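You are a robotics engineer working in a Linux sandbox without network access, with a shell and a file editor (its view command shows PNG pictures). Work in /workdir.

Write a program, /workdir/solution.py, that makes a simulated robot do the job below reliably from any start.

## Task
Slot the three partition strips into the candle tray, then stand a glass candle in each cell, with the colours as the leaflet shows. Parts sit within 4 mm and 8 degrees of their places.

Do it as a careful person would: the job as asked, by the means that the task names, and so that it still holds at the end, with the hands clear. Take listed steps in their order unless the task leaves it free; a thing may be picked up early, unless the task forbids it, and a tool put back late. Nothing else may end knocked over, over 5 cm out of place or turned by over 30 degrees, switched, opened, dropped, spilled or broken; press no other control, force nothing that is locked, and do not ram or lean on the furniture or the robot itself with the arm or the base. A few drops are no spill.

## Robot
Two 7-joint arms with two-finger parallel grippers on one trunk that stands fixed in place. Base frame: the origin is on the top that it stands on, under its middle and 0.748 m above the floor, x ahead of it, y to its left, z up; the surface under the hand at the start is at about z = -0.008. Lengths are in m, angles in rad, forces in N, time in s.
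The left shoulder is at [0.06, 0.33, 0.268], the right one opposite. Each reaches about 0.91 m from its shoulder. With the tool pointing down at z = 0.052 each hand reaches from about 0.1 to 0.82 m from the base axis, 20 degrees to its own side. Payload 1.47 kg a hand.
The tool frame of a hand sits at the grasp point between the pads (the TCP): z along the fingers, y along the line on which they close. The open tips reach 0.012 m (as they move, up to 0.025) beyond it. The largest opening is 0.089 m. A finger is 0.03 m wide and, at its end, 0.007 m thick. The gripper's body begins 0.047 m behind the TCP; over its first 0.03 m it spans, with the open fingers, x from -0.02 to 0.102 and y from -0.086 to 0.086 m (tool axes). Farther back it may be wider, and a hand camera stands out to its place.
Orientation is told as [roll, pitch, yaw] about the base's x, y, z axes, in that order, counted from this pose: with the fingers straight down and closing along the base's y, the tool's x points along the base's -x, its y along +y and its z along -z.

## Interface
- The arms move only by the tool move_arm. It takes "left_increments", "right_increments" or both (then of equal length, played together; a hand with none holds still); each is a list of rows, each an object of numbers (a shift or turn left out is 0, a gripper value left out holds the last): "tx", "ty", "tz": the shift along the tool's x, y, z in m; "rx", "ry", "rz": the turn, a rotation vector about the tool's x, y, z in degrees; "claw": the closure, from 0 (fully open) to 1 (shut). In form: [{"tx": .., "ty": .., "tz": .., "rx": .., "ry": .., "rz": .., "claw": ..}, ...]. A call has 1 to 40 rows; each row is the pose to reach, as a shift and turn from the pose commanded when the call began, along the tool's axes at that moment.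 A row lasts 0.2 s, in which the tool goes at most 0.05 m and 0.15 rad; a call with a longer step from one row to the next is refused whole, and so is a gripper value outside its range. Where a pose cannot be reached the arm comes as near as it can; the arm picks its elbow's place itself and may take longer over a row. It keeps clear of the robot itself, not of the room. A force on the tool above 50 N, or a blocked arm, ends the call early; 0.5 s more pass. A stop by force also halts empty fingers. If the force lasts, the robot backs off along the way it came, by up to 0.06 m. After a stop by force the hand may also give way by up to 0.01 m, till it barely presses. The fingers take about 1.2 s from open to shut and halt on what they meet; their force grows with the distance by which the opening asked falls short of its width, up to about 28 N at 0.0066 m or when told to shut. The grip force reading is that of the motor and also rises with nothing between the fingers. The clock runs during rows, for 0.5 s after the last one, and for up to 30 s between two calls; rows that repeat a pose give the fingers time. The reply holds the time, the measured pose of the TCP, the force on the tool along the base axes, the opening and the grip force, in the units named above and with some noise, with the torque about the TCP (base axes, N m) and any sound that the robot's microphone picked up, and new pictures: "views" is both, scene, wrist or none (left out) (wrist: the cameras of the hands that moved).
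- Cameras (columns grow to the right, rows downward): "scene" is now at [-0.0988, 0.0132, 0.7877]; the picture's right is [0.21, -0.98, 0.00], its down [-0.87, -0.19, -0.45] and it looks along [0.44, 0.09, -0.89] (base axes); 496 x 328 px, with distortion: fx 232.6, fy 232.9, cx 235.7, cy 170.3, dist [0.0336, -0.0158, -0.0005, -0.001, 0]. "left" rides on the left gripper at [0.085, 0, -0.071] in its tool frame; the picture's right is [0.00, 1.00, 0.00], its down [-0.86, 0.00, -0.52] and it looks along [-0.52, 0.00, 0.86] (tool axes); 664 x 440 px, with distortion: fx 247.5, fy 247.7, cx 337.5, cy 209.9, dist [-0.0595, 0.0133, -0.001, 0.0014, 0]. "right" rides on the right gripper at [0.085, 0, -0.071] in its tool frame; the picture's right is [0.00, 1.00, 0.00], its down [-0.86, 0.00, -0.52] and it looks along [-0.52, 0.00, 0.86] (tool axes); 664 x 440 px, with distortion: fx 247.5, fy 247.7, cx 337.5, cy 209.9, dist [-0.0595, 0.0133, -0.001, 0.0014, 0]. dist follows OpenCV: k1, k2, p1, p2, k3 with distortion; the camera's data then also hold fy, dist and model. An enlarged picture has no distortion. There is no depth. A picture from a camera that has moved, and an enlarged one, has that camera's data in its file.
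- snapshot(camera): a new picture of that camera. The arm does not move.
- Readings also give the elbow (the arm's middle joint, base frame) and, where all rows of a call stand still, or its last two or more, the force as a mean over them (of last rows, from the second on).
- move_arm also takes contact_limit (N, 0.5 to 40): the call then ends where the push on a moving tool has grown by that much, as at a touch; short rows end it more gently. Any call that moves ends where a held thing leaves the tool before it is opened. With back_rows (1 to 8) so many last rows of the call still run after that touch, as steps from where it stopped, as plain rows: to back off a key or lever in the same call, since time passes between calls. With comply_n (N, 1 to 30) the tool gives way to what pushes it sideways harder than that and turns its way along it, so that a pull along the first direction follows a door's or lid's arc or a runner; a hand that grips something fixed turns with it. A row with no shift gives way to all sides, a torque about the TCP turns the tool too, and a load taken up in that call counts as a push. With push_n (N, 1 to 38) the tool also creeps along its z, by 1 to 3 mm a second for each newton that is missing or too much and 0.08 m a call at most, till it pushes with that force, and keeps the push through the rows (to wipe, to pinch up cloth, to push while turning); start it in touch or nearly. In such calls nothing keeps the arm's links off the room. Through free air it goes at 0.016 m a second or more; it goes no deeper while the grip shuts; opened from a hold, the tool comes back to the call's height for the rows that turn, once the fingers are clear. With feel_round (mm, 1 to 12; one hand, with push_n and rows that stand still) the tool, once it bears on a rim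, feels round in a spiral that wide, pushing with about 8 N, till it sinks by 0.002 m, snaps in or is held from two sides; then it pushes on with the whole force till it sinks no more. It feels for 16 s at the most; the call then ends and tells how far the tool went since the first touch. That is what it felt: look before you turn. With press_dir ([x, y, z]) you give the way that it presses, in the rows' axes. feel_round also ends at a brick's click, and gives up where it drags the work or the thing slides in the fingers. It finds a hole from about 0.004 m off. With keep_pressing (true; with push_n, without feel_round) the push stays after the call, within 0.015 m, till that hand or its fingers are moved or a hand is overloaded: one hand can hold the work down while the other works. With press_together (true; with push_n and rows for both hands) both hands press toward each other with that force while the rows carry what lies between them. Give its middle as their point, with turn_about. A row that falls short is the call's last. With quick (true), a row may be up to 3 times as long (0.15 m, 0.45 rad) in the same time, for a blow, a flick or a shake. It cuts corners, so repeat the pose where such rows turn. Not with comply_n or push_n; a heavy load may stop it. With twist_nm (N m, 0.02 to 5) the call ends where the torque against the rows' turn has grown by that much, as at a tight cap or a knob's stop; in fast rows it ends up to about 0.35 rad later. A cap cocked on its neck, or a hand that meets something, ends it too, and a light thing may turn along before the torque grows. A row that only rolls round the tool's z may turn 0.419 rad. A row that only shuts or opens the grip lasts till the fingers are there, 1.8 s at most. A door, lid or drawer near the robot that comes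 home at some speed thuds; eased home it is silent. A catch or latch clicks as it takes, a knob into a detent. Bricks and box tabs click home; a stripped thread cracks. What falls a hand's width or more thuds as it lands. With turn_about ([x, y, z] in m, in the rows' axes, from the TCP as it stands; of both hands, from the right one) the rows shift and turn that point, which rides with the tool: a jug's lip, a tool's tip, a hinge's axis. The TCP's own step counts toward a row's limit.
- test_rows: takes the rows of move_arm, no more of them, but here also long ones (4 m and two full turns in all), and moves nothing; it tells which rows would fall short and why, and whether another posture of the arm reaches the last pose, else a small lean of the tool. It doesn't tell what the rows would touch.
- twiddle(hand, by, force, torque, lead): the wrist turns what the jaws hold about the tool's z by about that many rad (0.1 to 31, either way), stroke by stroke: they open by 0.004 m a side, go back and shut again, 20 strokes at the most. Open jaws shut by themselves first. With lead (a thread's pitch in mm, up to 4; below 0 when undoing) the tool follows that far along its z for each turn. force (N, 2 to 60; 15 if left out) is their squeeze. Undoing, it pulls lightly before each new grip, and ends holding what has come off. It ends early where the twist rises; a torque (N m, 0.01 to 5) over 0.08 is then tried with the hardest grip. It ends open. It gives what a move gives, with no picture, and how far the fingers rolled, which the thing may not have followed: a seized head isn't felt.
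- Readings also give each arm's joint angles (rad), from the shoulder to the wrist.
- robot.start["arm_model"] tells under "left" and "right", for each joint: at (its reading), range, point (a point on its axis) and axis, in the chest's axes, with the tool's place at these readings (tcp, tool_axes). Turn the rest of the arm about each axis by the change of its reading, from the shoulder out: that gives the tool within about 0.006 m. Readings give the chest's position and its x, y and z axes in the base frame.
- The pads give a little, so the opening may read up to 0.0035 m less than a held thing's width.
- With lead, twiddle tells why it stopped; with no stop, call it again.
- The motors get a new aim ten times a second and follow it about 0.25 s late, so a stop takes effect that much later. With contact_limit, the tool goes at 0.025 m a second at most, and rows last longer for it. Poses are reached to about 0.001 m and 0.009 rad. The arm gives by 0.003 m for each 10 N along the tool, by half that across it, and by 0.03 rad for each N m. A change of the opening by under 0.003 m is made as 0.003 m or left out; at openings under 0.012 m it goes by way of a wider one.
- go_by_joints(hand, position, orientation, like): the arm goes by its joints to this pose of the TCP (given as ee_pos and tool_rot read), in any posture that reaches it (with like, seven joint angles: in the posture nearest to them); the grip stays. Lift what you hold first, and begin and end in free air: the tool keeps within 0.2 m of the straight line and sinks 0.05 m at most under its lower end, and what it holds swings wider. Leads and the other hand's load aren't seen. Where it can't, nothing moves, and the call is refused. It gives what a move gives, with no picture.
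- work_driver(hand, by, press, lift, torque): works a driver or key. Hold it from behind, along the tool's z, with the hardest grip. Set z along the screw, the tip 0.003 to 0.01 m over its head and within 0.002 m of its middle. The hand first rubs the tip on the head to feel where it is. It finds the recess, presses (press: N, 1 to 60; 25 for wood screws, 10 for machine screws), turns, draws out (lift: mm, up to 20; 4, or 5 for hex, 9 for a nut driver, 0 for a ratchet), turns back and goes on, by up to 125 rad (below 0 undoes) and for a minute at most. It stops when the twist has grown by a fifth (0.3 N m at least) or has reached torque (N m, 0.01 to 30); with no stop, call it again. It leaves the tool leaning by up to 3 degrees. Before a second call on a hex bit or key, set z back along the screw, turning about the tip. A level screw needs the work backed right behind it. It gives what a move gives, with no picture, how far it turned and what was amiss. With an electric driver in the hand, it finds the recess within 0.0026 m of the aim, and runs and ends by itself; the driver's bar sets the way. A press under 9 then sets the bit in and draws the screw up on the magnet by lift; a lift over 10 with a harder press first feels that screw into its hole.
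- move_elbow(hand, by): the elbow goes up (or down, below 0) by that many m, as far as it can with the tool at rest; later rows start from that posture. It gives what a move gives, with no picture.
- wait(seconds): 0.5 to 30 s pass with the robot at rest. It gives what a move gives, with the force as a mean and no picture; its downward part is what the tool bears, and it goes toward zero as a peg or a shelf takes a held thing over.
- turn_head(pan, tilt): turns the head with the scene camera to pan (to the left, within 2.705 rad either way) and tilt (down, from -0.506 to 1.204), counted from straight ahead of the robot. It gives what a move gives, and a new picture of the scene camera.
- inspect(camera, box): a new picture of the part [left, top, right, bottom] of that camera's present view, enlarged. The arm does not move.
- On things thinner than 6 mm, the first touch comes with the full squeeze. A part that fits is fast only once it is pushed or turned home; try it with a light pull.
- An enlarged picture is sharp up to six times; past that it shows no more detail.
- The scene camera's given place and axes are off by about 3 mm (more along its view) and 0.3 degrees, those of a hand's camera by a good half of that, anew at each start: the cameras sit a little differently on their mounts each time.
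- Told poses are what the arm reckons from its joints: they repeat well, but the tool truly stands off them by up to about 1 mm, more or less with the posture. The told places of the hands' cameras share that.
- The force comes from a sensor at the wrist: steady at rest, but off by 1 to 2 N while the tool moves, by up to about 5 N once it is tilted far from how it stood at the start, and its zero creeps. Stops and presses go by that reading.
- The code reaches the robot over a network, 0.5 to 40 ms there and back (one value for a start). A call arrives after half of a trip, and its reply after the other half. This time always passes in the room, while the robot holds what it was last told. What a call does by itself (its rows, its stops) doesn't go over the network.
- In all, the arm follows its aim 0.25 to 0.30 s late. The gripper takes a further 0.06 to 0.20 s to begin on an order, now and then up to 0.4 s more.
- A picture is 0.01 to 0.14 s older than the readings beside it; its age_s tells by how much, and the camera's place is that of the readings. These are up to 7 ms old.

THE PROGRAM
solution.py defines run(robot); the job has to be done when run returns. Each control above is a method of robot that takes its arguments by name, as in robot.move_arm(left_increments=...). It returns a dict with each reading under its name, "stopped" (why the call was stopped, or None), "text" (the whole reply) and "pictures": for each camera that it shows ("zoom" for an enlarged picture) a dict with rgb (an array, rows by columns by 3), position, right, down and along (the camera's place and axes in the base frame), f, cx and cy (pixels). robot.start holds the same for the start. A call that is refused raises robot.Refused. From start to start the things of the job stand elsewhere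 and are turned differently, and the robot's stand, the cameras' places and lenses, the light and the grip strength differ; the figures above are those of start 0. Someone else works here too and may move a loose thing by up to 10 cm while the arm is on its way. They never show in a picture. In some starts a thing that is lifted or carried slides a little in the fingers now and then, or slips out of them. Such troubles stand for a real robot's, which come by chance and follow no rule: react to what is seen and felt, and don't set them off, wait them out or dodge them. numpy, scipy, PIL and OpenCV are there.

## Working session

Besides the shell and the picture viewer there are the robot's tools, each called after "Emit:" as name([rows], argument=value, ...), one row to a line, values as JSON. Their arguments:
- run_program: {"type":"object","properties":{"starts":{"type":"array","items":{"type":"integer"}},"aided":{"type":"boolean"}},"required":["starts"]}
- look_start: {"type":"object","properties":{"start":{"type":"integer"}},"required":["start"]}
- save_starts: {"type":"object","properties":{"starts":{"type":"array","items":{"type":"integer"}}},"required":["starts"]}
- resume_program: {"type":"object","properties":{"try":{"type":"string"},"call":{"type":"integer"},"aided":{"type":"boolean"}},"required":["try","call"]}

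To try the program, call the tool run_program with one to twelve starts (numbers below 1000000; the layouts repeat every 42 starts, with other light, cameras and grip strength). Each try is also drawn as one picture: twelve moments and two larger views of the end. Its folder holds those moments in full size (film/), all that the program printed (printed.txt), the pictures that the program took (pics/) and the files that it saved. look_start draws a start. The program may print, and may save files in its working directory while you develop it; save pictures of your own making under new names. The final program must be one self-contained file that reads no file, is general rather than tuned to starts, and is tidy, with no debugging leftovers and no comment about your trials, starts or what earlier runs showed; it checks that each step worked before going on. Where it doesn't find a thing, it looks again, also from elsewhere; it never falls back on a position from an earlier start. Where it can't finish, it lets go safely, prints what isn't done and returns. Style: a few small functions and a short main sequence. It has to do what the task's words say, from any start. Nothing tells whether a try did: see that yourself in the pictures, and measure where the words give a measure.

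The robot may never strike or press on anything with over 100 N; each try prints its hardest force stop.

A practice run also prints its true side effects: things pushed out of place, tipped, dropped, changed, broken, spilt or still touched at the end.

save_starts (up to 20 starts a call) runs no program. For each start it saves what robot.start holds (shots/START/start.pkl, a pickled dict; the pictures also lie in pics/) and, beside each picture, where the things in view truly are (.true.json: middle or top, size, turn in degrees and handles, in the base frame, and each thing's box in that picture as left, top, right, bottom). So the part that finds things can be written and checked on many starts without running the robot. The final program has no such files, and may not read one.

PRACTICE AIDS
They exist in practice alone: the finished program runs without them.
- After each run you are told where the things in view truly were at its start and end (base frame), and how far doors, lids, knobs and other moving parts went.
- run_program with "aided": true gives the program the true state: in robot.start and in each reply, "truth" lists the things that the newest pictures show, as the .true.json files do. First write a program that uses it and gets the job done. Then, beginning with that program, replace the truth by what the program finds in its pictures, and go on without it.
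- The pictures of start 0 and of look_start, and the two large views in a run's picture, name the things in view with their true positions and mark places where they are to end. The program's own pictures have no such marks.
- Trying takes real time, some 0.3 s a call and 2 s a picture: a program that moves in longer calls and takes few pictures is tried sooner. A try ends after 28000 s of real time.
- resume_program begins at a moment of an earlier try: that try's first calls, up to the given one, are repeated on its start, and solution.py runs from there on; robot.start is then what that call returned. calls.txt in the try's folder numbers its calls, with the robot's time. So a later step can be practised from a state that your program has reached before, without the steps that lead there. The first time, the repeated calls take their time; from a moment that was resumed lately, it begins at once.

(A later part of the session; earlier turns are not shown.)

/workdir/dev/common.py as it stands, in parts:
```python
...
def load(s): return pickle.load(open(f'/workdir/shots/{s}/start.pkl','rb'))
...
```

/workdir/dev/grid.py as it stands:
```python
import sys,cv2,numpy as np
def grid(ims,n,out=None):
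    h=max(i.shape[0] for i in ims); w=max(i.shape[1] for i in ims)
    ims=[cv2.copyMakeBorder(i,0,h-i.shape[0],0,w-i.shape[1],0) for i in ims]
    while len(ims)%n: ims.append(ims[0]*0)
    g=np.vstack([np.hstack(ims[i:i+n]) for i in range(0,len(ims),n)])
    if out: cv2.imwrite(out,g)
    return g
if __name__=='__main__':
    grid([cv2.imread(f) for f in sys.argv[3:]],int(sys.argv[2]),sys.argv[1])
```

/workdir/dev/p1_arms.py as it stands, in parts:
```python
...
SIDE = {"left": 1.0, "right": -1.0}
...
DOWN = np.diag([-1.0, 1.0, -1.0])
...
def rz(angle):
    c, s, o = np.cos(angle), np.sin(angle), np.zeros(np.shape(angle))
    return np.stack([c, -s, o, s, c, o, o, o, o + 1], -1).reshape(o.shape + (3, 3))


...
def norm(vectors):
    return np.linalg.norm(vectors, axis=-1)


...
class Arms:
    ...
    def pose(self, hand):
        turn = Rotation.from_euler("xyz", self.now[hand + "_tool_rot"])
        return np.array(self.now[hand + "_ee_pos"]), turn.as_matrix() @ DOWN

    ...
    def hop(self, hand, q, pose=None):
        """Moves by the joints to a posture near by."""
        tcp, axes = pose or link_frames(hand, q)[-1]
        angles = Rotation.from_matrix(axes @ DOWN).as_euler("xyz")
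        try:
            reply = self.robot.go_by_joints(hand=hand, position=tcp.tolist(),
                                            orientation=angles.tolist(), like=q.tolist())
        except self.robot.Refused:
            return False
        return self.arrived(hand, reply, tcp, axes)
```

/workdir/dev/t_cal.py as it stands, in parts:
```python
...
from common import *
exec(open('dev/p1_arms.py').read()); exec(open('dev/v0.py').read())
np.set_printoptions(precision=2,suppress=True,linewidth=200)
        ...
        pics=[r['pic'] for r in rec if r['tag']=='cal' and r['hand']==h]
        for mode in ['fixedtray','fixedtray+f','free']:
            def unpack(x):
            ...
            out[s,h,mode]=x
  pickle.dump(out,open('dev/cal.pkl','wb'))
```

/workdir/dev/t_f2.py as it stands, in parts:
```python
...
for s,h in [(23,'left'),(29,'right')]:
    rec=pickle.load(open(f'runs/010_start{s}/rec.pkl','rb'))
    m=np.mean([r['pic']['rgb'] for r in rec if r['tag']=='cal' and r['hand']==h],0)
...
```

View /workdir/view/a.png

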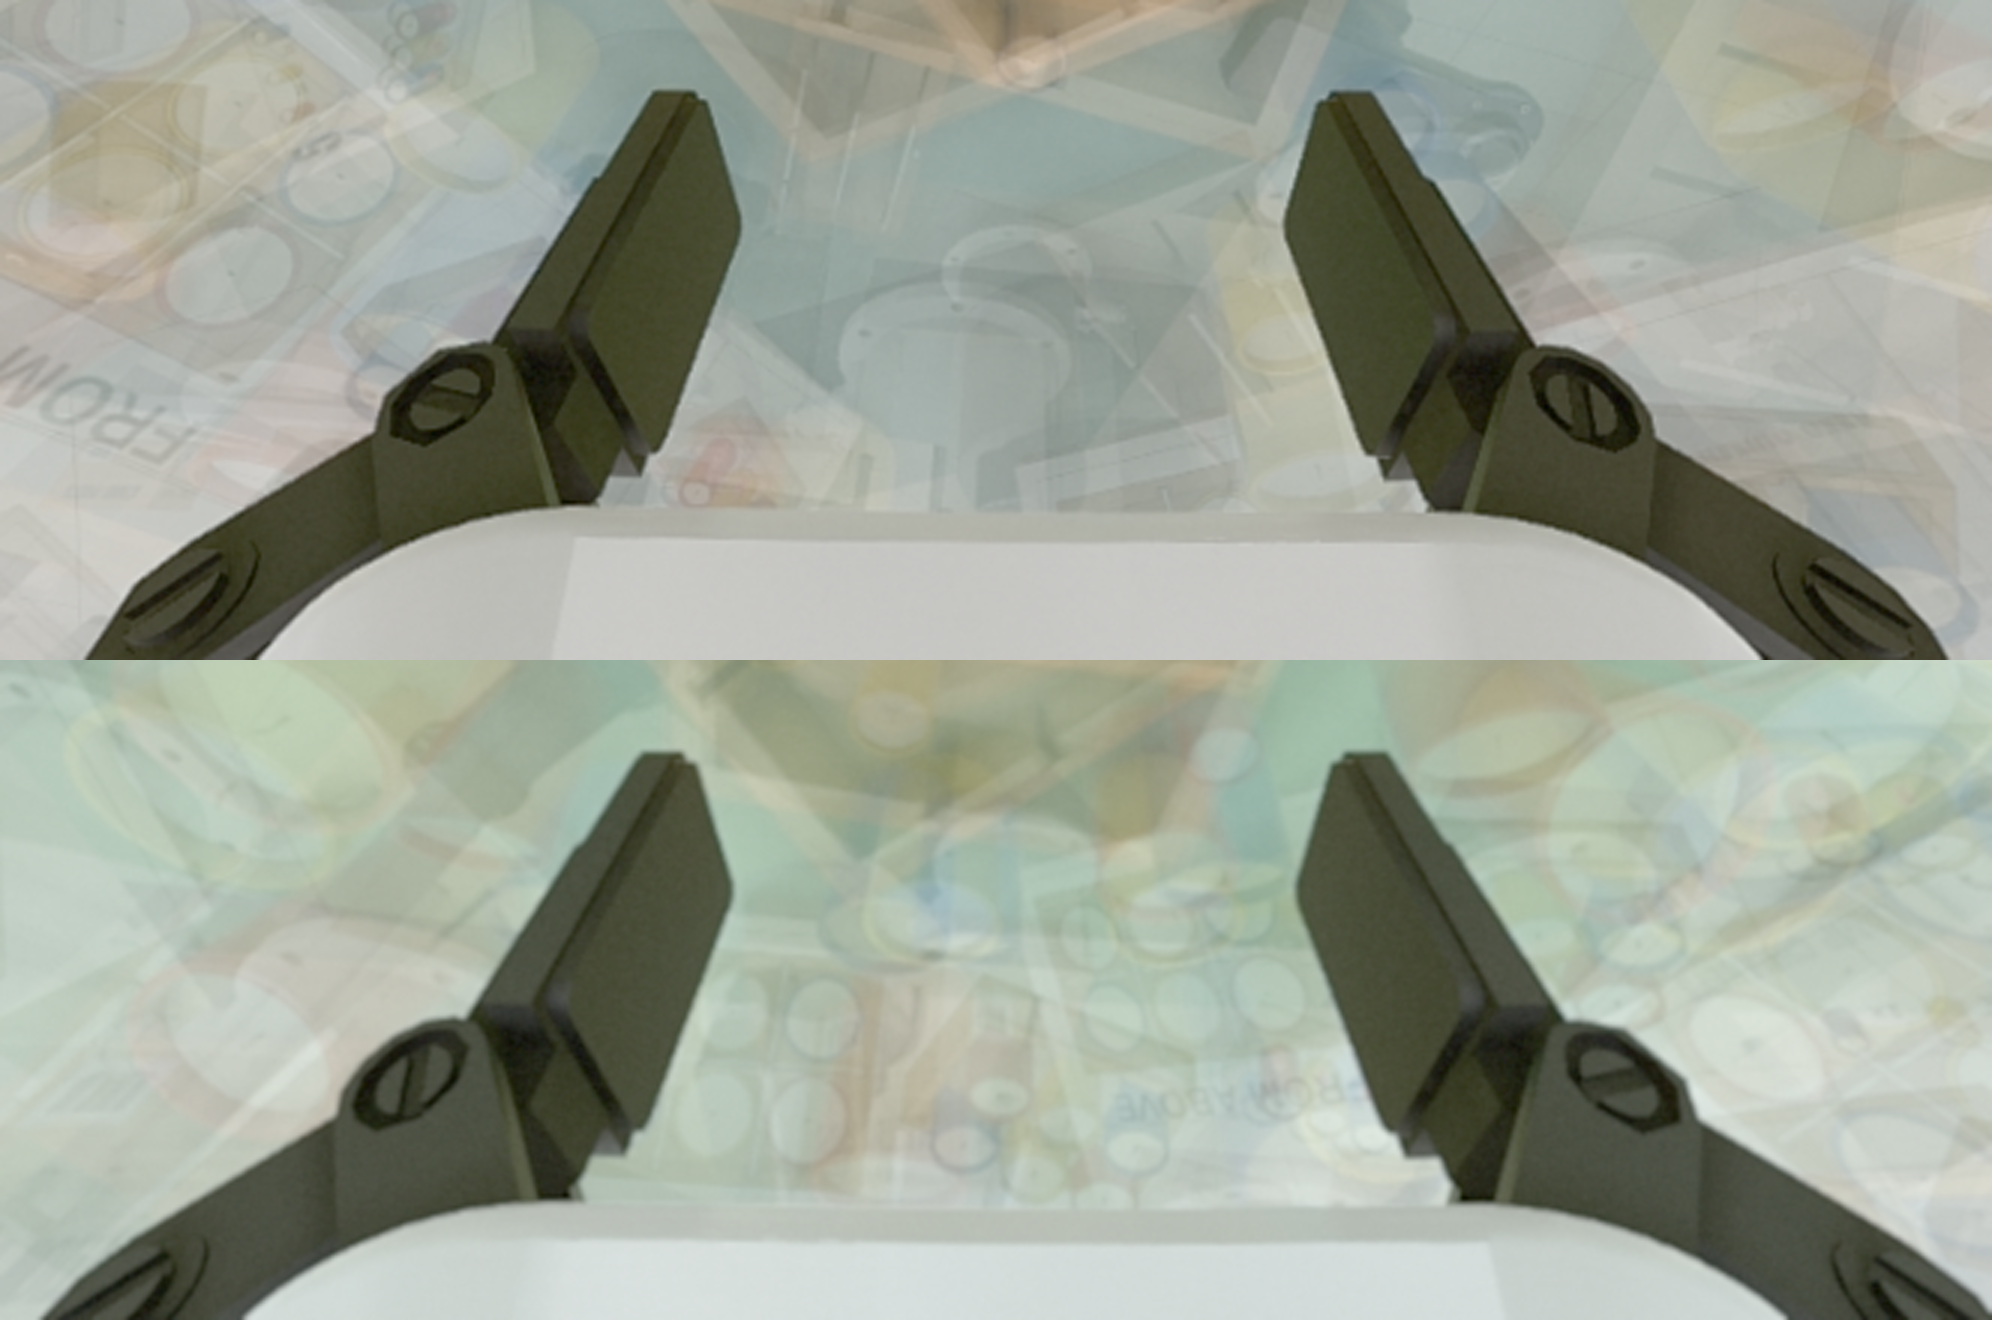

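```bash
cd /workdir && cat > dev/v0.py <<'E'
class View:
    """A picture with its camera. The fix is how the camera sits off its told place: shift and turn."""

    def __init__(self, picture, fix=np.zeros(6)):
        self.picture, self.rgb = picture, picture["rgb"]
        told = np.array([picture[axis] for axis in ("right", "down", "along")]).T
        self.place = picture["position"] + told @ fix[:3]
        self.axes = told @ Rotation.from_rotvec(fix[3:]).as_matrix()
        self.focal = np.array([picture["f"], picture.get("fy", picture["f"])])
        self.centre = np.array([picture["cx"], picture["cy"]])
        self.dist = np.array(picture.get("dist", np.zeros(5)), float)

    def project(self, points):
        x, y, z = np.moveaxis((points - self.place) @ self.axes, -1, 0)
        z = np.maximum(z, 0.4 * np.hypot(x, y))
        x, y, (k1, k2, p1, p2, k3) = x / z, y / z, self.dist
        r2 = x * x + y * y
        gain = 1 + r2 * (k1 + r2 * (k2 + r2 * k3)) + 2 * (p1 * y + p2 * x)
        return np.stack([x * gain + p2 * r2, y * gain + p1 * r2], -1) * self.focal + self.centre


def sample(image, pixels):
    """The image at these pixels; nan outside it."""
    return ndimage.map_coordinates(image, np.moveaxis(pixels[..., ::-1], -1, 0), np.float32, order=1, cval=np.nan)


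def find_edges(view, image, points, tangent, reach):
    """Pixel, direction and strength of the best bright-to-dark step near each outline point."""
    at = view.project(points)
    along = view.project(points + 1e-4 * tangent) - at
    across = along[:, ::-1] * [-1, 1] / norm(along)[:, None]
    steps = np.arange(-reach - 1.5, reach + 1.6, 0.5)
    profile = sample(image, at[:, None] + steps[:, None] * across[:, None])
    fall = -ndimage.gaussian_filter1d(profile, 1.5, order=1, mode="nearest", truncate=2.5)
    best = 3 + np.nan_to_num(fall * np.exp(-0.5 * (steps / reach) ** 2))[:, 3:-3].argmax(1)
    before, peak, after = (fall[np.arange(len(at)), best + i] for i in (-1, 0, 1))
    good = (peak > 1.5) & (peak >= before) & (peak > after)
    shift = steps[best] + 0.25 * (after - before) / np.where(good, 2 * peak - before - after, 1)
    return at + np.where(good, shift, 0)[:, None] * across, across, good
E
cat > dev/t_fing2.py <<'E'
import sys; sys.path.insert(0,'dev')
from common import *
exec(open('dev/p1_arms.py').read()); exec(open('dev/v0.py').read())
np.set_printoptions(precision=2,suppress=True,linewidth=200)
cal=pickle.load(open('dev/cal.pkl','rb'))
U=np.array([1e-3,1e-3,1e-3,.01745,.01745,.01745])
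D=[]
for s in [5,14,20,23,29]:
    rec=pickle.load(open(f'runs/010_start{s}/rec.pkl','rb'))
    for h in SIDE:
        rs=[r for r in rec if r['tag']=='cal' and r['hand']==h]
        loc=[]
        for r in rs:
            R=Rotation.from_euler('xyz',r['now'][h+'_tool_rot']).as_matrix()@DOWN; p=r['pic']
            loc.append(np.array([p['position']-np.array(r['now'][h+'_ee_pos']),p['right'],p['down'],p['along']])@R)
        loc=np.mean(loc,0)
        if s<15: print((loc*1000).ravel(),p['f'],p['fy'],p['cx'],p['cy'],p['dist']*100)
        q=dict(p,position=loc[0],right=loc[1],down=loc[2],along=loc[3],rgb=np.mean([r['pic']['rgb'] for r in rs],0))
        x=(cal[s,h,'free'][:6]+cal[s,h,'fixedtray'][:6])/2; x[5]=cal[s,h,'free'][5]
        D.append((s,h,q,x))
# clockwise round the right finger as seen in the picture
S0=np.array([[(-15,44.5,-22),(-15,44.5,7)],[(-11,44.5,12),(11,44.5,12)],[(15,47,12),(15,50.5,12)],[(15,51.5,10),(15,51.5,0)],[(8,57.5,1),(8,57.5,-14)],[(8,66,-36),(8,78,-45)]],float)
def outline(S):
    S=np.vstack([S,S[:,::-1]*[1,-1,1]])*1e-3
    P=np.linspace(S[:,0],S[:,1],10,axis=1).reshape(-1,3); T=np.repeat(S[:,1]-S[:,0],10,0)
    return P,T
s,h,q,x=D[6]; v=View(q,x*U); im=cv2.resize((255*(q['rgb']/255)**.5).astype(np.uint8)[220:,:,::-1],None,fx=3,fy=3,interpolation=cv2.INTER_CUBIC)
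P,T=outline(S0); e,a,g=find_edges(v,q['rgb'].mean(2),P,T,6)
for p,ee,gg in zip(v.project(P),e,g):
    cv2.circle(im,(int(p[0]*3+1),int((p[1]-220)*3+1)),2,(0,0,255),-1)
    if gg: cv2.circle(im,(int(ee[0]*3+1),int((ee[1]-220)*3+1)),2,(255,0,0),-1)
cv2.imwrite('view/a.png',im)
free=[0,2,2,1,1,2]
def mk(z):
    S=S0.copy()
    for i,k in enumerate(free): S[i,:,k]+=z[2*i:2*i+2]
    S[5,:,0]+=z[12]; S[4,:,0]+=z[13]
    return S
z=np.r_[np.zeros(14),np.concatenate([np.r_[d[3],0] for d in D])]
for reach in (8,3,2):
    P,T=outline(mk(z)); E=[find_edges(View(d[2],z[14+7*i:20+7*i]*U),d[2]['rgb'].mean(2),P,T,reach) for i,d in enumerate(D)]
    def res(z):
        P,T=outline(mk(z)); out=[z[12:14]*.02]
        for i,(d,(e,a,g)) in enumerate(zip(D,E)):
            x=z[14+7*i:21+7*i]
            out+=[(((View(d[2],x[:6]*U).project(P)-e)*a).sum(1)+x[6])[g],np.repeat((x[:6]-d[3])*[.05,.05,.05,.2,.2,.1],16)]
        return np.concatenate(out)
    r=optimize.least_squares(res,z,loss='soft_l1',f_scale=.3); z=r.x
print(mk(z).reshape(-1,6)); print(np.median(abs(r.fun)))
P,T=outline(mk(z))
for i,(s,h,q,x0) in enumerate(D):
    x=np.zeros(7)
    for reach in (14,6,2):
        e,a,g=find_edges(View(q,x[:6]*U),q['rgb'].mean(2),P,T,reach)
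        r=optimize.least_squares(lambda x:np.r_[(((View(q,x[:6]*U).project(P)-e)*a).sum(1)+x[6])[g],np.repeat(x*.1/[1.5,1.5,3,.2,.2,.2,.3],16)],x,loss='soft_l1',f_scale=.3); x=r.x
    print(s,h,x0,x,x[:6]-x0,g.mean(),np.median(abs(r.fun[:-112])).round(3))
E
python3 dev/t_fing2.py
```

```text
[  85.5     0.5   -70.25    0.71  999.98    0.11 -855.93    0.7  -517.11 -517.14    0.27  855.92] 247.5 247.7 337.5 209.9 [-5.95  1.33 -0.1   0.14  0.  ]
[  84.84    0.63  -71.63    0.46 1000.      0.4  -856.13    0.61 -516.81 -516.79   -0.1   856.14] 247.5 247.7 337.5 209.9 [-5.95  1.33 -0.1   0.14  0.  ]
[  85.42    0.54  -70.36   -1.02  999.97   -0.   -856.21   -0.87 -516.63 -516.62   -0.53  856.21] 247.5 247.7 337.5 209.9 [-5.95  1.33 -0.1   0.14  0.  ]
[  84.9     0.65  -71.69   -1.12 1000.02    0.05 -855.86   -0.97 -517.19 -517.22   -0.62  855.86] 247.5 247.7 337.5 209.9 [-5.95  1.33 -0.1   0.14  0.  ]
[[-32.14  44.5  -22.   -31.5   44.5    7.  ]
 [-11.    44.5   24.94  11.    44.5   25.7 ]
 [ 15.    47.    13.07  15.    50.5   13.11]
 [ 15.    61.23  10.    15.    59.06   0.  ]
 [  8.24  65.39   1.     8.24  65.63 -14.  ]
 [ 23.37  66.   -49.84  23.37  78.   -62.47]]
0.01107320994734299
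5 left [-0.45  2.11 -0.2  -0.36 -0.12 -0.29] [ 4.84  1.92  0.55  0.04  0.38  0.15 -0.08] [ 5.28 -0.18  0.75  0.4   0.49  0.44] 0.18333333333333332 0.179
5 right [-0.89 -2.57  0.86 -0.21  0.15 -0.13] [ 1.99 -0.55 -1.16  0.01  0.09  0.04 -0.07] [ 2.87  2.02 -2.02  0.21 -0.07  0.17] 0.03333333333333333 0.098
14 left [-2.3  -0.24  3.66 -0.19  0.15 -0.19] [4.94 0.5  3.64 0.1  0.25 0.01 0.3 ] [ 7.23  0.74 -0.02  0.28  0.1   0.2 ] 0.1 0.144
14 right [ 1.48 -1.38 -0.2  -0.34 -0.31 -0.08] [-1.    1.09 -2.03 -0.01 -0.01  0.05 -0.02] [-2.48  2.47 -1.84  0.33  0.3   0.13] 0.05 0.57
20 left [ 0.01 -0.11  2.47 -0.05  0.09 -0.07] [ 1.35 -0.26 -9.17  0.16 -0.19 -0.47  1.34] [  1.34  -0.15 -11.64   0.21  -0.28  -0.41] 0.1 0.274
20 right [ 0.16 -0.84 -1.72 -0.02  0.17  0.15] [ 0.28 -1.15 14.51  0.04  0.07  0.13  0.6 ] [ 0.12 -0.31 16.22  0.06 -0.1  -0.01] 0.075 0.467
23 left [-0.16  1.68 -0.69 -0.01 -0.09  0.19] [ 0.68  3.87 -3.91 -0.06  0.08  0.1   0.01] [ 0.84  2.2  -3.22 -0.04  0.16 -0.08] 0.05 0.224
23 right [-0.57  0.    7.68 -0.31  0.28 -0.33] [-0.1  -1.29 -7.62  0.13  0.    0.16 -0.04] [  0.47  -1.29 -15.3    0.43  -0.27   0.49] 0.2 0.373
29 left [ 0.08 -0.85  3.41 -0.16  0.22 -0.06] [ 1.34 -4.19 -8.96  0.16 -0.44 -0.24  0.4 ] [  1.25  -3.34 -12.38   0.32  -0.67  -0.18] 0.2 0.169
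29 right [-0.28  0.9   4.41 -0.   -0.04 -0.02] [ -0.38  -1.55 -10.02   0.11  -0.1    0.     0.02] [ -0.1   -2.46 -14.43   0.11  -0.06   0.02] 0.2 0.182
```

View /workdir/view/a.png

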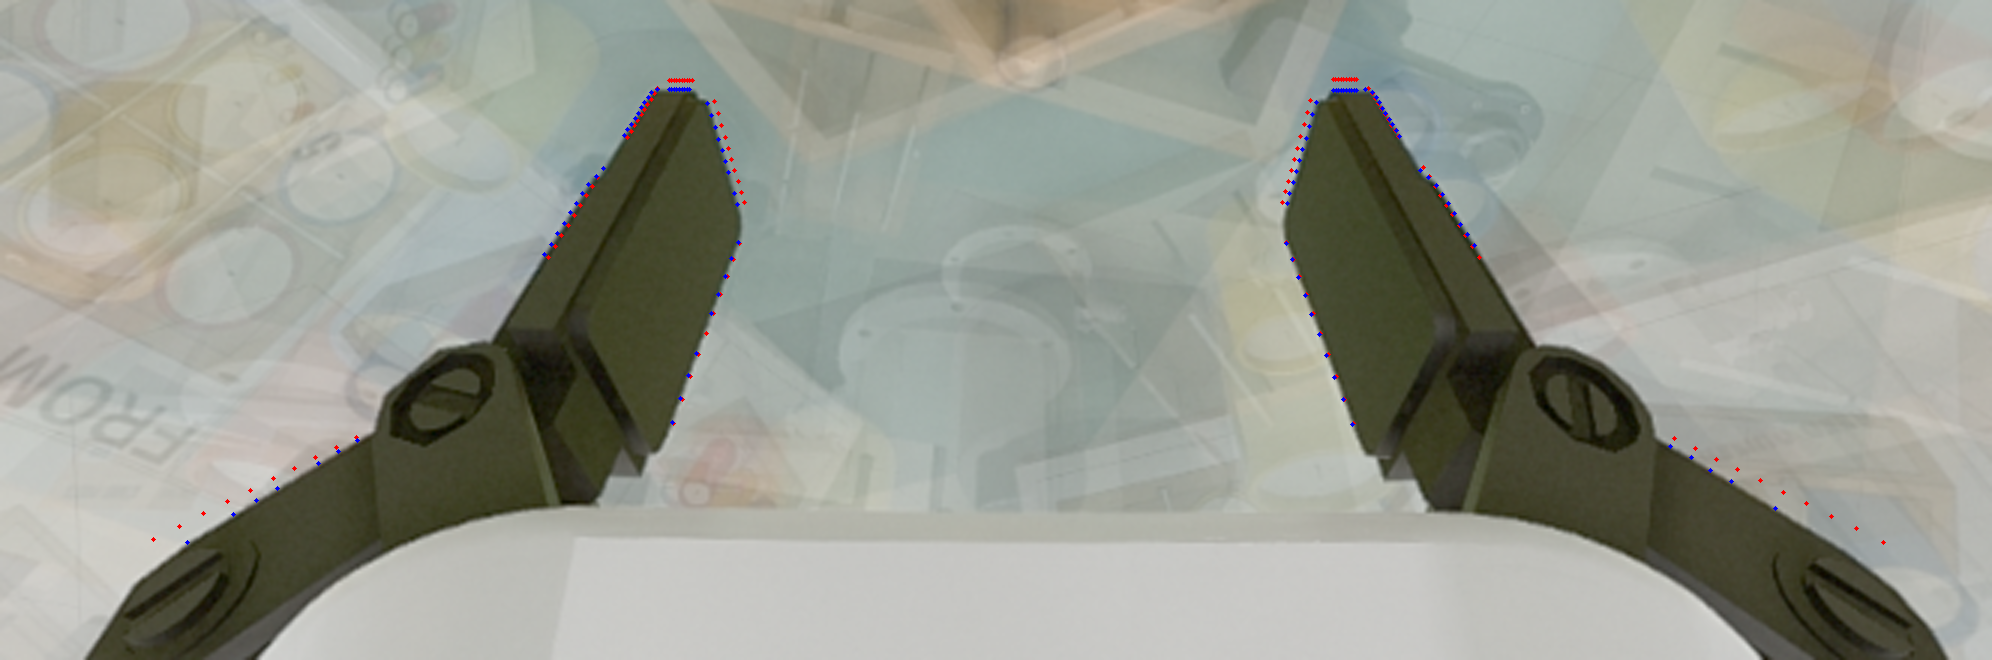

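```bash
cd /workdir && cat > dev/t_loc.py <<'E'
import sys; sys.path.insert(0,'dev')
from common import *
exec(open('dev/p1_arms.py').read())
np.set_printoptions(precision=2,suppress=True,linewidth=200)
for run in ['010_start5','010_start23']:
    rec=pickle.load(open(f'runs/{run}/rec.pkl','rb'))
    for r in rec:
        h=r['hand']
        R=Rotation.from_euler('xyz',r['now'][h+'_tool_rot']).as_matrix()@DOWN; p=r['pic']
        loc=np.array([p['position']-np.array(r['now'][h+'_ee_pos']),p['right'],p['down'],p['along']])@R
        print(r['tag'],h[0],loc[0]*1000,loc[1]*1000,loc[3,0].round(4),'base',R@(loc[0]-[.085,0,-.071])*1000,np.array(r['now'][h+'_joint angles']))
E
python3 dev/t_loc.py
```

```text
start l [ 85.6    0.39 -70.2 ] [  -0.2 1000.    -0.3] -0.5161 base [-0.6   0.39 -0.8 ] [ 0.67 -0.13  0.05  1.96  0.01  1.31 -2.42]
start r [ 85.1   0.7 -71.4] [  -0.4 1000.    -0.5] -0.5174 base [-0.1  0.7  0.4] [-1.02 -0.51  0.7   2.28  0.33  1.28  2.66]
cal l [ 85.46   0.4  -70.24] [  1.13 999.98   0.6 ] -0.5169 base [-0.38  0.48 -0.75] [ 1.22  0.1  -0.27  2.33  0.04  0.72 -2.39]
cal l [ 85.64   0.5  -70.21] [  0.31 999.94  -0.84] -0.5171 base [-0.98 -0.02 -0.57] [ 0.79  0.07 -0.02  2.34  0.4   0.85 -2.1 ]
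cal l [ 85.6    0.56 -70.27] [  1.07 999.97  -0.8 ] -0.5176 base [-0.69 -0.44 -0.73] [ 1.11 -0.14 -0.12  2.38 -0.02  0.91 -0.81]
cal l [ 85.55   0.48 -70.23] [  1.07 999.96  -0.4 ] -0.5187 base [-0.12 -0.72 -0.77] [ 1.05 -0.1  -0.03  1.83  0.    1.41  0.  ]
cal l [ 85.46   0.33 -70.27] [  0.95 999.98  -0.1 ] -0.5169 base [ 0.38 -0.42 -0.73] [ 1.47 -0.05 -0.39  2.51 -0.03  0.68  0.89]
cal l [ 85.58   0.56 -70.33] [ -0.58 999.95   0.86] -0.5178 base [ 0.94 -0.08 -0.47] [ 1.21  0.07  0.06  2.34 -0.4   0.85  2.1 ]
cal l [ 85.44   0.68 -70.03] [   1.21 1000.04    0.09] -0.5166 base [ 0.43 -0.53 -1.06] [ 0.95  0.01 -0.08  2.36  0.45  0.88  1.11]
cal l [ 85.3    0.53 -70.44] [   0.54 1000.05    1.5 ] -0.5156 base [ 0.59  0.14 -0.55] [ 0.72 -0.08  0.32  2.31  0.03  0.92  2.3 ]
cal r [ 84.72   0.72 -71.67] [   1.11 1000.02   -0.5 ] -0.5166 base [-0.76  0.11  0.67] [ 2.08 -0.02 -1.05  2.47 -0.02  0.69  2.38]
cal r [ 84.85   0.55 -71.64] [  0.89 999.99   0.6 ] -0.517 base [-0.59 -0.25  0.57] [ 0.75 -0.04  0.48  2.46 -0.37  0.83  2.11]
cal r [ 84.62   1.05 -71.67] [ -0.57 999.99   0.6 ] -0.5168 base [-0.21 -1.09  0.67] [ 0.84 -0.27  0.14  2.5   0.05  0.91  0.79]
cal r [ 85.13   0.27 -71.43] [   0.99 1000.      0.6 ] -0.5171 base [ 0.3  -0.05  0.43] [ 0.9  -0.23  0.05  1.96  0.01  1.41 -0.01]
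cal r [ 84.95   0.45 -71.8 ] [  0.26 999.98   1.9 ] -0.5164 base [0.45 0.03 0.8 ] [ 0.76 -0.17  0.13  2.64  0.04  0.68 -0.9 ]
cal r [ 84.69   0.73 -71.63] [   0.09 1000.02   -0.08] -0.517 base [0.82 0.32 0.51] [ 1.2  -0.04 -0.51  2.47  0.37  0.83 -2.11]
cal r [ 84.56   0.66 -71.65] [   0.62 1000.     -0.34] -0.5156 base [0.53 0.44 0.76] [ 1.07 -0.1   0.05  2.49 -0.46  0.87 -1.09]
cal r [ 85.17   0.62 -71.56] [   0.25 1000.02    0.4 ] -0.5178 base [-0.24  0.59  0.56] [ 1.09 -0.2  -0.15  2.44 -0.04  0.9  -2.29]
start l [ 85.4    0.44 -70.4 ] [   0.9 1000.    -0.8] -0.516 base [-0.4   0.44 -0.6 ] [ 0.72  0.03  0.11  1.78 -0.    1.34 -2.31]
start r [ 85.14   0.9  -71.63] [   1.3 1000.    -1.7] -0.517 base [-0.14  0.9   0.63] [-1.07 -0.27  0.77  2.04  0.19  1.31  2.77]
cal l [ 85.46   0.49 -70.26] [  0.89 999.98  -1.2 ] -0.5157 base [-0.28  0.61 -0.74] [ 1.44  0.12 -0.33  2.33  0.06  0.7  -2.4 ]
cal l [ 85.4    0.76 -70.32] [   1.84 1000.01   -1.08] -0.5162 base [-0.84  0.47 -0.53] [ 0.88  0.09  0.04  2.33  0.39  0.84 -2.09]
cal l [ 85.45   0.47 -70.  ] [  1.83 999.92  -1.7 ] -0.5186 base [-0.61 -0.24 -1.  ] [ 1.28 -0.13 -0.14  2.37 -0.02  0.9  -0.81]
cal l [ 85.44   0.39 -70.66] [  0.99 999.98   0.4 ] -0.5196 base [-0.19 -0.56 -0.34] [ 1.22 -0.09 -0.05  1.84 -0.01  1.39  0.01]
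cal l [ 85.47   0.6  -69.98] [   1.15 1000.02    2.6 ] -0.5184 base [ 0.22 -0.73 -1.01] [ 1.87 -0.04 -0.64  2.51 -0.03  0.67  0.89]
cal l [ 85.49   0.47 -70.36] [  1.01 999.98   2.2 ] -0.5177 base [ 0.79 -0.18 -0.47] [ 1.4   0.09  0.02  2.33 -0.4   0.84  2.1 ]
cal l [ 85.59   0.54 -70.31] [  1.81 999.97   0.53] -0.5173 base [ 0.5  -0.37 -0.85] [ 1.12  0.03 -0.1   2.35  0.46  0.87  1.1 ]
cal l [ 85.36   0.52 -70.16] [   1.   1000.01    2.3 ] -0.5165 base [ 0.63  0.11 -0.84] [ 0.81 -0.07  0.38  2.31  0.04  0.9   2.3 ]
cal r [ 84.91   0.78 -71.77] [   0.96 1000.01   -0.6 ] -0.5187 base [-0.78 -0.16  0.77] [ 1.21 -0.18 -0.09  2.66 -0.03  0.65  2.4 ]
cal r [ 84.9    0.71 -71.48] [ -0.44 999.99   1.55] -0.5186 base [-0.56 -0.49  0.43] [ 1.45 -0.19 -0.1   2.64 -0.42  0.83  2.19]
cal r [ 84.51   0.81 -71.57] [  -0.08 1000.08    1.9 ] -0.517 base [-0.28 -0.9   0.57] [ 0.97 -0.47  0.1   2.68  0.06  0.93  0.79]
cal r [ 84.82   0.75 -71.57] [   1.17 1000.06    2.2 ] -0.5164 base [ 0.55 -0.54  0.57] [ 1.03 -0.41  0.01  2.13 -0.    1.42  0.  ]
cal r [ 85.05   0.84 -71.66] [   1.65 1000.08    1.01] -0.516 base [0.8  0.26 0.66] [ 0.92 -0.36  0.04  2.83  0.02  0.67 -0.9 ]
cal r [ 84.97   0.53 -71.77] [  2.41 999.94   0.75] -0.5154 base [0.49 0.32 0.73] [ 0.58 -0.2   0.15  2.65  0.43  0.83 -2.2 ]
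cal r [ 85.06   0.9  -71.4 ] [   0.51 1000.02   -0.64] -0.5156 base [0.29 0.87 0.36] [ 1.05 -0.28  0.18  2.68 -0.4   0.84 -1.1 ]
cal r [ 84.98   0.78 -71.45] [   0.76 1000.     -2.2 ] -0.5169 base [-0.13  0.76  0.46] [ 1.09 -0.39 -0.08  2.62 -0.04  0.91 -2.3 ]
```

```bash
cd /workdir && sed -i 's/np.repeat((x\[:6\]-d\[3\])\*\[.05,.05,.05,.2,.2,.1\],16)\]/np.repeat((x[:6]-d[3])*[.05,.05,.05,.2,.2,.1],16),x[6:]]/; s/(8,66,-36),(8,78,-45)/(8,66,-37),(8,78,-48)/; s/(15,51.5,10),(15,51.5,0)/(15,51.5,9),(15,51.5,-7)/; s/(8,57.5,1),(8,57.5,-14)/(8,57.5,-4),(8,57.5,-24)/; s/(-15,44.5,-22),(-15,44.5,7)/(-15,44.5,-23),(-15,44.5,7)/' dev/t_fing2.py && python3 dev/t_fing2.py | tail -18
```

```text
[  84.9     0.65  -71.69   -1.12 1000.02    0.05 -855.86   -0.97 -517.19 -517.22   -0.62  855.86] 247.5 247.7 337.5 209.9 [-5.95  1.33 -0.1   0.14  0.  ]
[[-14.68  44.5  -23.   -14.7   44.5    7.  ]
 [-11.    44.5   10.41  11.    44.5   10.55]
 [ 15.    47.    10.15  15.    50.5   10.16]
 [ 15.    51.89   9.    15.    52.01  -7.  ]
 [  7.89  58.18  -4.     7.89  58.29 -24.  ]
 [  6.31  66.   -35.35   6.31  78.   -47.08]]
0.022704254703882234
5 left [-0.45  2.11 -0.2  -0.36 -0.12 -0.29] [-1.44  3.89 -0.44  0.41  0.06  0.19  0.01] [-0.99  1.79 -0.24  0.76  0.18  0.48] 0.8833333333333333 0.112
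5 right [-0.89 -2.57  0.86 -0.21  0.15 -0.13] [-0.58 -0.44  0.48  0.68  0.05  0.05  0.02] [ 0.31  2.13 -0.38  0.88 -0.1   0.18] 0.9166666666666666 0.139
14 left [-2.3  -0.24  3.66 -0.19  0.15 -0.19] [-2.03  1.53  3.1   0.56  0.05 -0.08 -0.1 ] [ 0.27  1.77 -0.56  0.75 -0.1   0.12] 0.8833333333333333 0.154
14 right [ 1.48 -1.38 -0.2  -0.34 -0.31 -0.08] [ 0.53  0.95 -1.05  0.51 -0.07 -0.13  0.08] [-0.95  2.33 -0.86  0.86  0.24 -0.05] 0.8583333333333333 0.114
20 left [ 0.01 -0.11  2.47 -0.05  0.09 -0.07] [0.08 1.68 1.7  0.62 0.   0.09 0.1 ] [ 0.07  1.79 -0.76  0.67 -0.09  0.15] 0.8166666666666667 0.151
20 right [ 0.16 -0.84 -1.72 -0.02  0.17  0.15] [ 0.49  0.66 -1.75  0.62  0.03  0.07 -0.01] [ 0.33  1.51 -0.03  0.64 -0.15 -0.08] 0.9083333333333333 0.105
23 left [-0.16  1.68 -0.69 -0.01 -0.09  0.19] [-0.28  2.3  -0.85  0.47  0.    0.04 -0.01] [-0.12  0.63 -0.15  0.48  0.09 -0.14] 0.8583333333333333 0.12
23 right [-0.57  0.    7.68 -0.31  0.28 -0.33] [-0.23  1.65  7.08  0.47  0.08  0.26  0.03] [ 0.33  1.65 -0.6   0.78 -0.2   0.59] 0.9 0.136
29 left [ 0.08 -0.85  3.41 -0.16  0.22 -0.06] [0.45 0.72 3.17 0.45 0.01 0.16 0.13] [ 0.37  1.58 -0.24  0.62 -0.21  0.22] 0.8333333333333334 0.173
29 right [-0.28  0.9   4.41 -0.   -0.04 -0.02] [-0.45  2.04  4.    0.59 -0.06  0.1   0.19] [-0.17  1.14 -0.4   0.59 -0.02  0.12] 0.6833333333333333 0.211
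```

```bash
cd /workdir && python3 - <<'E'
s=open('dev/t_fing2.py').read()
s=s.replace("for reach in (8,3,2):","for reach in (8,4,3,2,2,2,2):")
s=s.replace("        return np.concatenate(out)","        out+=[np.repeat((z[14:].reshape(-1,7)[:,:6].mean(0)-np.mean([d[3] for d in D],0))*[0,.5,.5,2,0,0],100)]\n        return np.concatenate(out)")
s=s.replace("print(mk(z).reshape(-1,6));","print(z[14:].reshape(-1,7)); print(mk(z).reshape(-1,6));")
s+="""    rr=np.where(g,((View(q,x[:6]*U).project(P)-e)*a).sum(1)+x[6],np.nan); RR=globals().get('RR',[])+[rr]
print(np.nanmean(RR,0).reshape(-1,10)); print(np.isnan(RR).mean(0).reshape(-1,10))
"""
open('dev/t_fing2.py','w').write(s)
E
python3 dev/t_fing2.py | tail -52
```

```text
[  84.9     0.65  -71.69   -1.12 1000.02    0.05 -855.86   -0.97 -517.19 -517.22   -0.62  855.86] 247.5 247.7 337.5 209.9 [-5.95  1.33 -0.1   0.14  0.  ]
[[-1.23  2.3  -0.08 -0.29 -0.03  0.2  -0.03]
 [-0.61 -2.21  0.98 -0.1   0.08  0.06  0.01]
 [-2.08 -0.05  3.51 -0.14  0.06 -0.1  -0.14]
 [ 0.5  -0.81 -0.56 -0.25 -0.06 -0.13  0.05]
 [-0.05  0.06  2.11 -0.08  0.04  0.03  0.07]
 [ 0.5  -1.08 -1.31 -0.13  0.03  0.08 -0.02]
 [ 0.18  0.86 -0.54 -0.13 -0.2   0.08 -0.03]
 [-0.29 -0.05  7.59 -0.33  0.11  0.26 -0.03]
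 [ 0.03 -0.79  3.6  -0.16  0.17  0.05  0.07]
 [-0.54  0.53  4.41 -0.04 -0.03  0.07  0.15]]
[[-14.33  44.5  -23.   -14.33  44.5    7.  ]
 [-11.    44.5   10.46  11.    44.5   10.6 ]
 [ 15.    47.    10.61  15.    50.5   10.62]
 [ 15.    52.18   9.    15.    52.28  -7.  ]
 [  7.83  58.51  -4.     7.83  58.61 -24.  ]
 [  6.19  66.   -33.51   6.19  78.   -45.71]]
0.01684431820600731
5 left [-0.45  2.11 -0.2  -0.36 -0.12 -0.29] [-1.3   2.36 -0.1  -0.24 -0.    0.19 -0.03] [-0.85  0.26  0.1   0.11  0.12  0.48] 0.9666666666666667 0.065
5 right [-0.89 -2.57  0.86 -0.21  0.15 -0.13] [-0.55 -2.18  0.97 -0.08  0.06  0.07  0.01] [ 0.34  0.39  0.11  0.12 -0.1   0.2 ] 0.975 0.046
14 left [-2.3  -0.24  3.66 -0.19  0.15 -0.19] [-1.93 -0.03  3.5  -0.13 -0.   -0.08 -0.14] [ 0.37  0.21 -0.16  0.06 -0.15  0.12] 0.875 0.074
14 right [ 1.48 -1.38 -0.2  -0.34 -0.31 -0.08] [ 0.46 -0.72 -0.61 -0.19 -0.04 -0.13  0.04] [-1.03  0.66 -0.41  0.15  0.27 -0.06] 0.9416666666666667 0.057
20 left [ 0.01 -0.11  2.47 -0.05  0.09 -0.07] [-0.05  0.11  2.09 -0.05  0.04  0.04  0.07] [-0.06  0.22 -0.37  0.   -0.05  0.1 ] 0.925 0.066
20 right [ 0.16 -0.84 -1.72 -0.02  0.17  0.15] [ 0.5  -1.02 -1.33 -0.09  0.03  0.08 -0.02] [ 0.34 -0.17  0.38 -0.08 -0.15 -0.07] 0.9583333333333334 0.062
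23 left [-0.16  1.68 -0.69 -0.01 -0.09  0.19] [-0.02  0.85 -0.54 -0.13 -0.11  0.06 -0.03] [ 0.14 -0.83  0.16 -0.12 -0.03 -0.13] 0.95 0.055
23 right [-0.57  0.    7.68 -0.31  0.28 -0.33] [-0.25  0.05  7.54 -0.26  0.09  0.26 -0.03] [ 0.32  0.05 -0.14  0.05 -0.19  0.59] 0.95 0.059
29 left [ 0.08 -0.85  3.41 -0.16  0.22 -0.06] [ 0.12 -0.74  3.57 -0.13  0.13  0.07  0.07] [ 0.04  0.11  0.16  0.03 -0.09  0.12] 0.9166666666666666 0.07
29 right [-0.28  0.9   4.41 -0.   -0.04 -0.02] [-0.61  0.51  4.43 -0.05  0.    0.06  0.15] [-0.33 -0.39  0.02 -0.04  0.04  0.08] 0.8 0.037
[[ 0.02  0.04 -0.01 -0.03  0.   -0.02  0.03  0.03  0.04  0.01]
 [ 0.01 -0.01  0.    0.01  0.02  0.04  0.    0.    0.03  0.07]
 [ 0.04 -0.01 -0.02  0.01  0.03  0.03  0.02  0.   -0.   -0.01]
 [ 0.06  0.06  0.04 -0.01 -0.03 -0.   -0.04 -0.05 -0.06  1.3 ]
 [ 0.01  0.05 -0.01  0.04  0.03  0.02  0.01  0.04  0.03  0.  ]
 [  nan -0.16 -0.09 -0.05 -0.02  0.06  0.04  0.08  0.06 -1.09]
 [-0.04 -0.05 -0.04  0.   -0.04 -0.04 -0.   -0.   -0.01  0.01]
 [-0.06 -0.04 -0.01  0.01  0.01  0.02  0.01 -0.01 -0.02 -0.01]
 [ 0.02  0.02  0.02  0.02  0.03  0.02  0.02 -0.   -0.    0.03]
 [ 1.21 -0.1  -0.06 -0.04 -0.05 -0.    0.    0.02  0.04  0.06]
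 [-0.04 -0.01 -0.06 -0.02 -0.02 -0.03 -0.02 -0.05  0.01 -0.01]
 [-1.09 -0.01  0.11  0.12  0.05  0.02 -0.03 -0.01 -0.08   nan]]
[[0.1 0.  0.  0.  0.  0.1 0.1 0.  0.1 0. ]
 [0.  0.2 0.  0.  0.  0.  0.  0.1 0.3 0.3]
 [0.  0.  0.  0.  0.  0.  0.  0.  0.  0. ]
 [0.  0.  0.  0.  0.1 0.1 0.  0.1 0.1 0.6]
 [0.2 0.2 0.1 0.  0.  0.1 0.2 0.  0.  0. ]
 [1.  0.4 0.3 0.  0.  0.1 0.1 0.  0.  0.4]
 [0.  0.  0.  0.  0.  0.  0.  0.  0.  0. ]
 [0.  0.2 0.  0.1 0.2 0.1 0.1 0.  0.  0. ]
 [0.  0.  0.  0.  0.  0.  0.  0.  0.  0. ]
 [0.5 0.1 0.  0.  0.  0.  0.  0.  0.  0. ]
 [0.1 0.  0.  0.  0.  0.  0.1 0.  0.1 0.1]
 [0.2 0.  0.1 0.  0.2 0.1 0.  0.  0.2 1. ]]/workdir/dev/t_fing2.py:59: RuntimeWarning: Mean of empty slice
  print(np.nanmean(RR,0).reshape(-1,10)); print(np.isnan(RR).mean(0).reshape(-1,10))
```

```bash
cd /workdir
cat dev/leaf.py; cat > dev/v1.py <<'E'
FINGER_EDGES = 0.001 * np.array([
    [(-14.3, 44.5, -23), (-14.3, 44.5, 7)], [(-11, 44.5, 10.5), (11, 44.5, 10.6)],
    [(15, 47, 10.6), (15, 50.5, 10.6)], [(15, 52.2, 9), (15, 52.25, -4)],
    [(7.8, 58.5, -4), (7.8, 58.6, -24)], [(6.2, 68, -35.53), (6.2, 76, -43.68)]])
def calib(rec,h,tags=('survey','cal','start')):
    rs=[r for r in rec if r['tag'] in tags and r['hand']==h]; loc=[]
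    for r in rs:
        R=Rotation.from_euler('xyz',r['now'][h+'_tool_rot']).as_matrix()@DOWN; p=r['pic']
        loc.append(np.array([p['position']-np.array(r['now'][h+'_ee_pos']),p['right'],p['down'],p['along']])@R)
    loc=np.mean(loc,0)
    q=dict(p,position=loc[0],right=loc[1],down=loc[2],along=loc[3],rgb=np.mean([r['pic']['rgb'] for r in rs],0))
    S=np.vstack([FINGER_EDGES,FINGER_EDGES[:,::-1]*[1,-1,1]]); P=np.linspace(S[:,0],S[:,1],10,axis=1).reshape(-1,3); T=np.repeat(S[:,1]-S[:,0],10,0)
    U=np.array([1e-3,1e-3,1e-3,.01745,.01745,.01745]); x=np.zeros(7)
    for reach in (14,6,2):
        e,a,g=find_edges(View(q,x[:6]*U),q['rgb'].mean(2),P,T,reach)
        r=optimize.least_squares(lambda x:np.r_[(((View(q,x[:6]*U).project(P)-e)*a).sum(1)+x[6])[g],np.repeat(x*.1/[1.5,1.5,3,.2,.2,.2,.3],16)],x,loss='soft_l1',f_scale=.3); x=r.x
    return x[:6]*U
E
cat > dev/t_rack.py <<'E'
import sys; sys.path.insert(0,'dev')
from common import *
for f in ['p1_arms','v0','v1']: exec(open(f'dev/{f}.py').read())
np.set_printoptions(precision=2,suppress=True,linewidth=200)
ims=[]
for s in [1,3,8,12,15,16]:
    rec=pickle.load(open(f'runs/009_start{s}/rec.pkl','rb'))
    T=[r for r in rec if r['tag']=='0 pickhover'][0]['truth']; st=[t for t in T if 'strip' in t['name']]
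    L=[t for t in st if 'long' in t['name']][0]; sc=L['size'][0]/.171; yaw=np.radians(L['yaw']); c=np.mean([t['centre'] for t in st],0)
    table=[t for r in rec for t in r['truth'] if t['name']=='candle tray'][0]['foot_top_z'][0]
    print(s,round(sc,3),len(st),[((t['centre']-c)@rz(yaw)*1000/sc,t['tilt'],t['yaw']) for t in st],(L['foot_top_z'][0]-table)*1000)
    r=[r for r in rec if r['tag']=='2 pickhover'][0]; v=View(r['pic'],calib(rec,r['hand']))
    X,Y=np.meshgrid(np.arange(-120,120,.4),np.arange(-80,80,.4)); P=np.stack([X,-Y,X*0],-1)*1e-3*sc@rz(yaw).T+[c[0],c[1],table+.020*sc]
    uv=v.project(P).astype(np.float32); im=cv2.remap(r['pic']['rgb'][:,:,::-1],uv[...,0],uv[...,1],cv2.INTER_CUBIC)
    for x in (-100,0,100):
        for y in (-56,-40,0,40,56): cv2.circle(im,(int((x+120)/.4),int((y+80)/.4)),2,(255,0,0),-1)
    ims.append(im)
grid(ims,3,'view/a.png')
E
python3 dev/t_rack.py
```

```text
from common import *
ims=[]
for s in range(30):
    d=load(s); L=[t for t in truth(s) if t['name']=='leaflet']
    if not L: continue
    t=L[0]; a=np.radians(t['yaw']); ex=np.array([np.cos(a),np.sin(a),0]); ey=np.array([-np.sin(a),np.cos(a),0])
    W,D,H=t['size']; print(s,t['size'],t['foot_top_z'],end='; ')
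    o=np.array(t['centre'])-ey*D/2-[0,0,H/2]
    up=ey*D*0.93+[0,0,H]
    u,v=np.meshgrid(np.linspace(-0.3,0.52,250),np.linspace(0.5,0,125))
    P=o+u[...,None]*W*ex+v[...,None]*up
    best=None
    for c in ['left','right','scene']:
        p=d['pictures'][c]; m=proj(p,P).astype(np.float32)
        im=cv2.remap(p['rgb'],m[...,0],m[...,1],cv2.INTER_CUBIC)
        sc=(im.max(2)>50).mean()-(0.2 if c=='scene' else 0)
        if best is None or sc>best[0]: best=(sc,im[:,:,::-1].copy())
    cv2.putText(best[1],str(s),(0,15),0,0.5,(0,0,255),2); ims.append(best[1])
grid(ims,6,'view/a.png')
1 1.0 4 [(array([-182.89,  -70.68,  -10.75]), 0, -92.0), (array([-183.1 , -150.73,  -10.75]), 0, -92.0), (array([-183.5 , -110.72,  -10.75]), 0, -92.0), (array([549.49, 332.13,  32.25]), 0, -88.0)] 6.0
3 0.93 3 [(array([-0.02, 40.53, -0.  ]), 0, -88.0), (array([  0.39, -40.19,  -0.  ]), 0, -88.0), (array([-0.37, -0.35, -0.  ]), 0, -88.0)] 5.0
8 1.018 4 [(array([-180.75,  -66.92,  -10.81]), 0, -83.0), (array([-181.67, -147.01,  -10.81]), 0, -83.0), (array([-181.64, -106.42,  -10.81]), 0, -83.0), (array([544.06, 320.34,  32.43]), 0, -79.0)] 6.0
12 1.023 3 [(array([-0.02, 40.87,  0.  ]), 0, -85.0), (array([ -0.28, -40.52,   0.  ]), 0, -85.0), (array([ 0.3 , -0.35,  0.  ]), 0, -85.0)] 6.0
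15 0.965 3 [(array([-0.64, 40.28,  0.  ]), 0, -85.0), (array([  0.67, -39.94,   0.  ]), 0, -85.0), (array([-0.03, -0.34,  0.  ]), 0, -85.0)] 6.0
16 0.959 3 [(array([ 0.39, 40.39, -0.  ]), 0, -86.0), (array([ -0.01, -40.07,  -0.  ]), 0, -86.0), (array([-0.37, -0.32, -0.  ]), 0, -86.0)] 6.0
```

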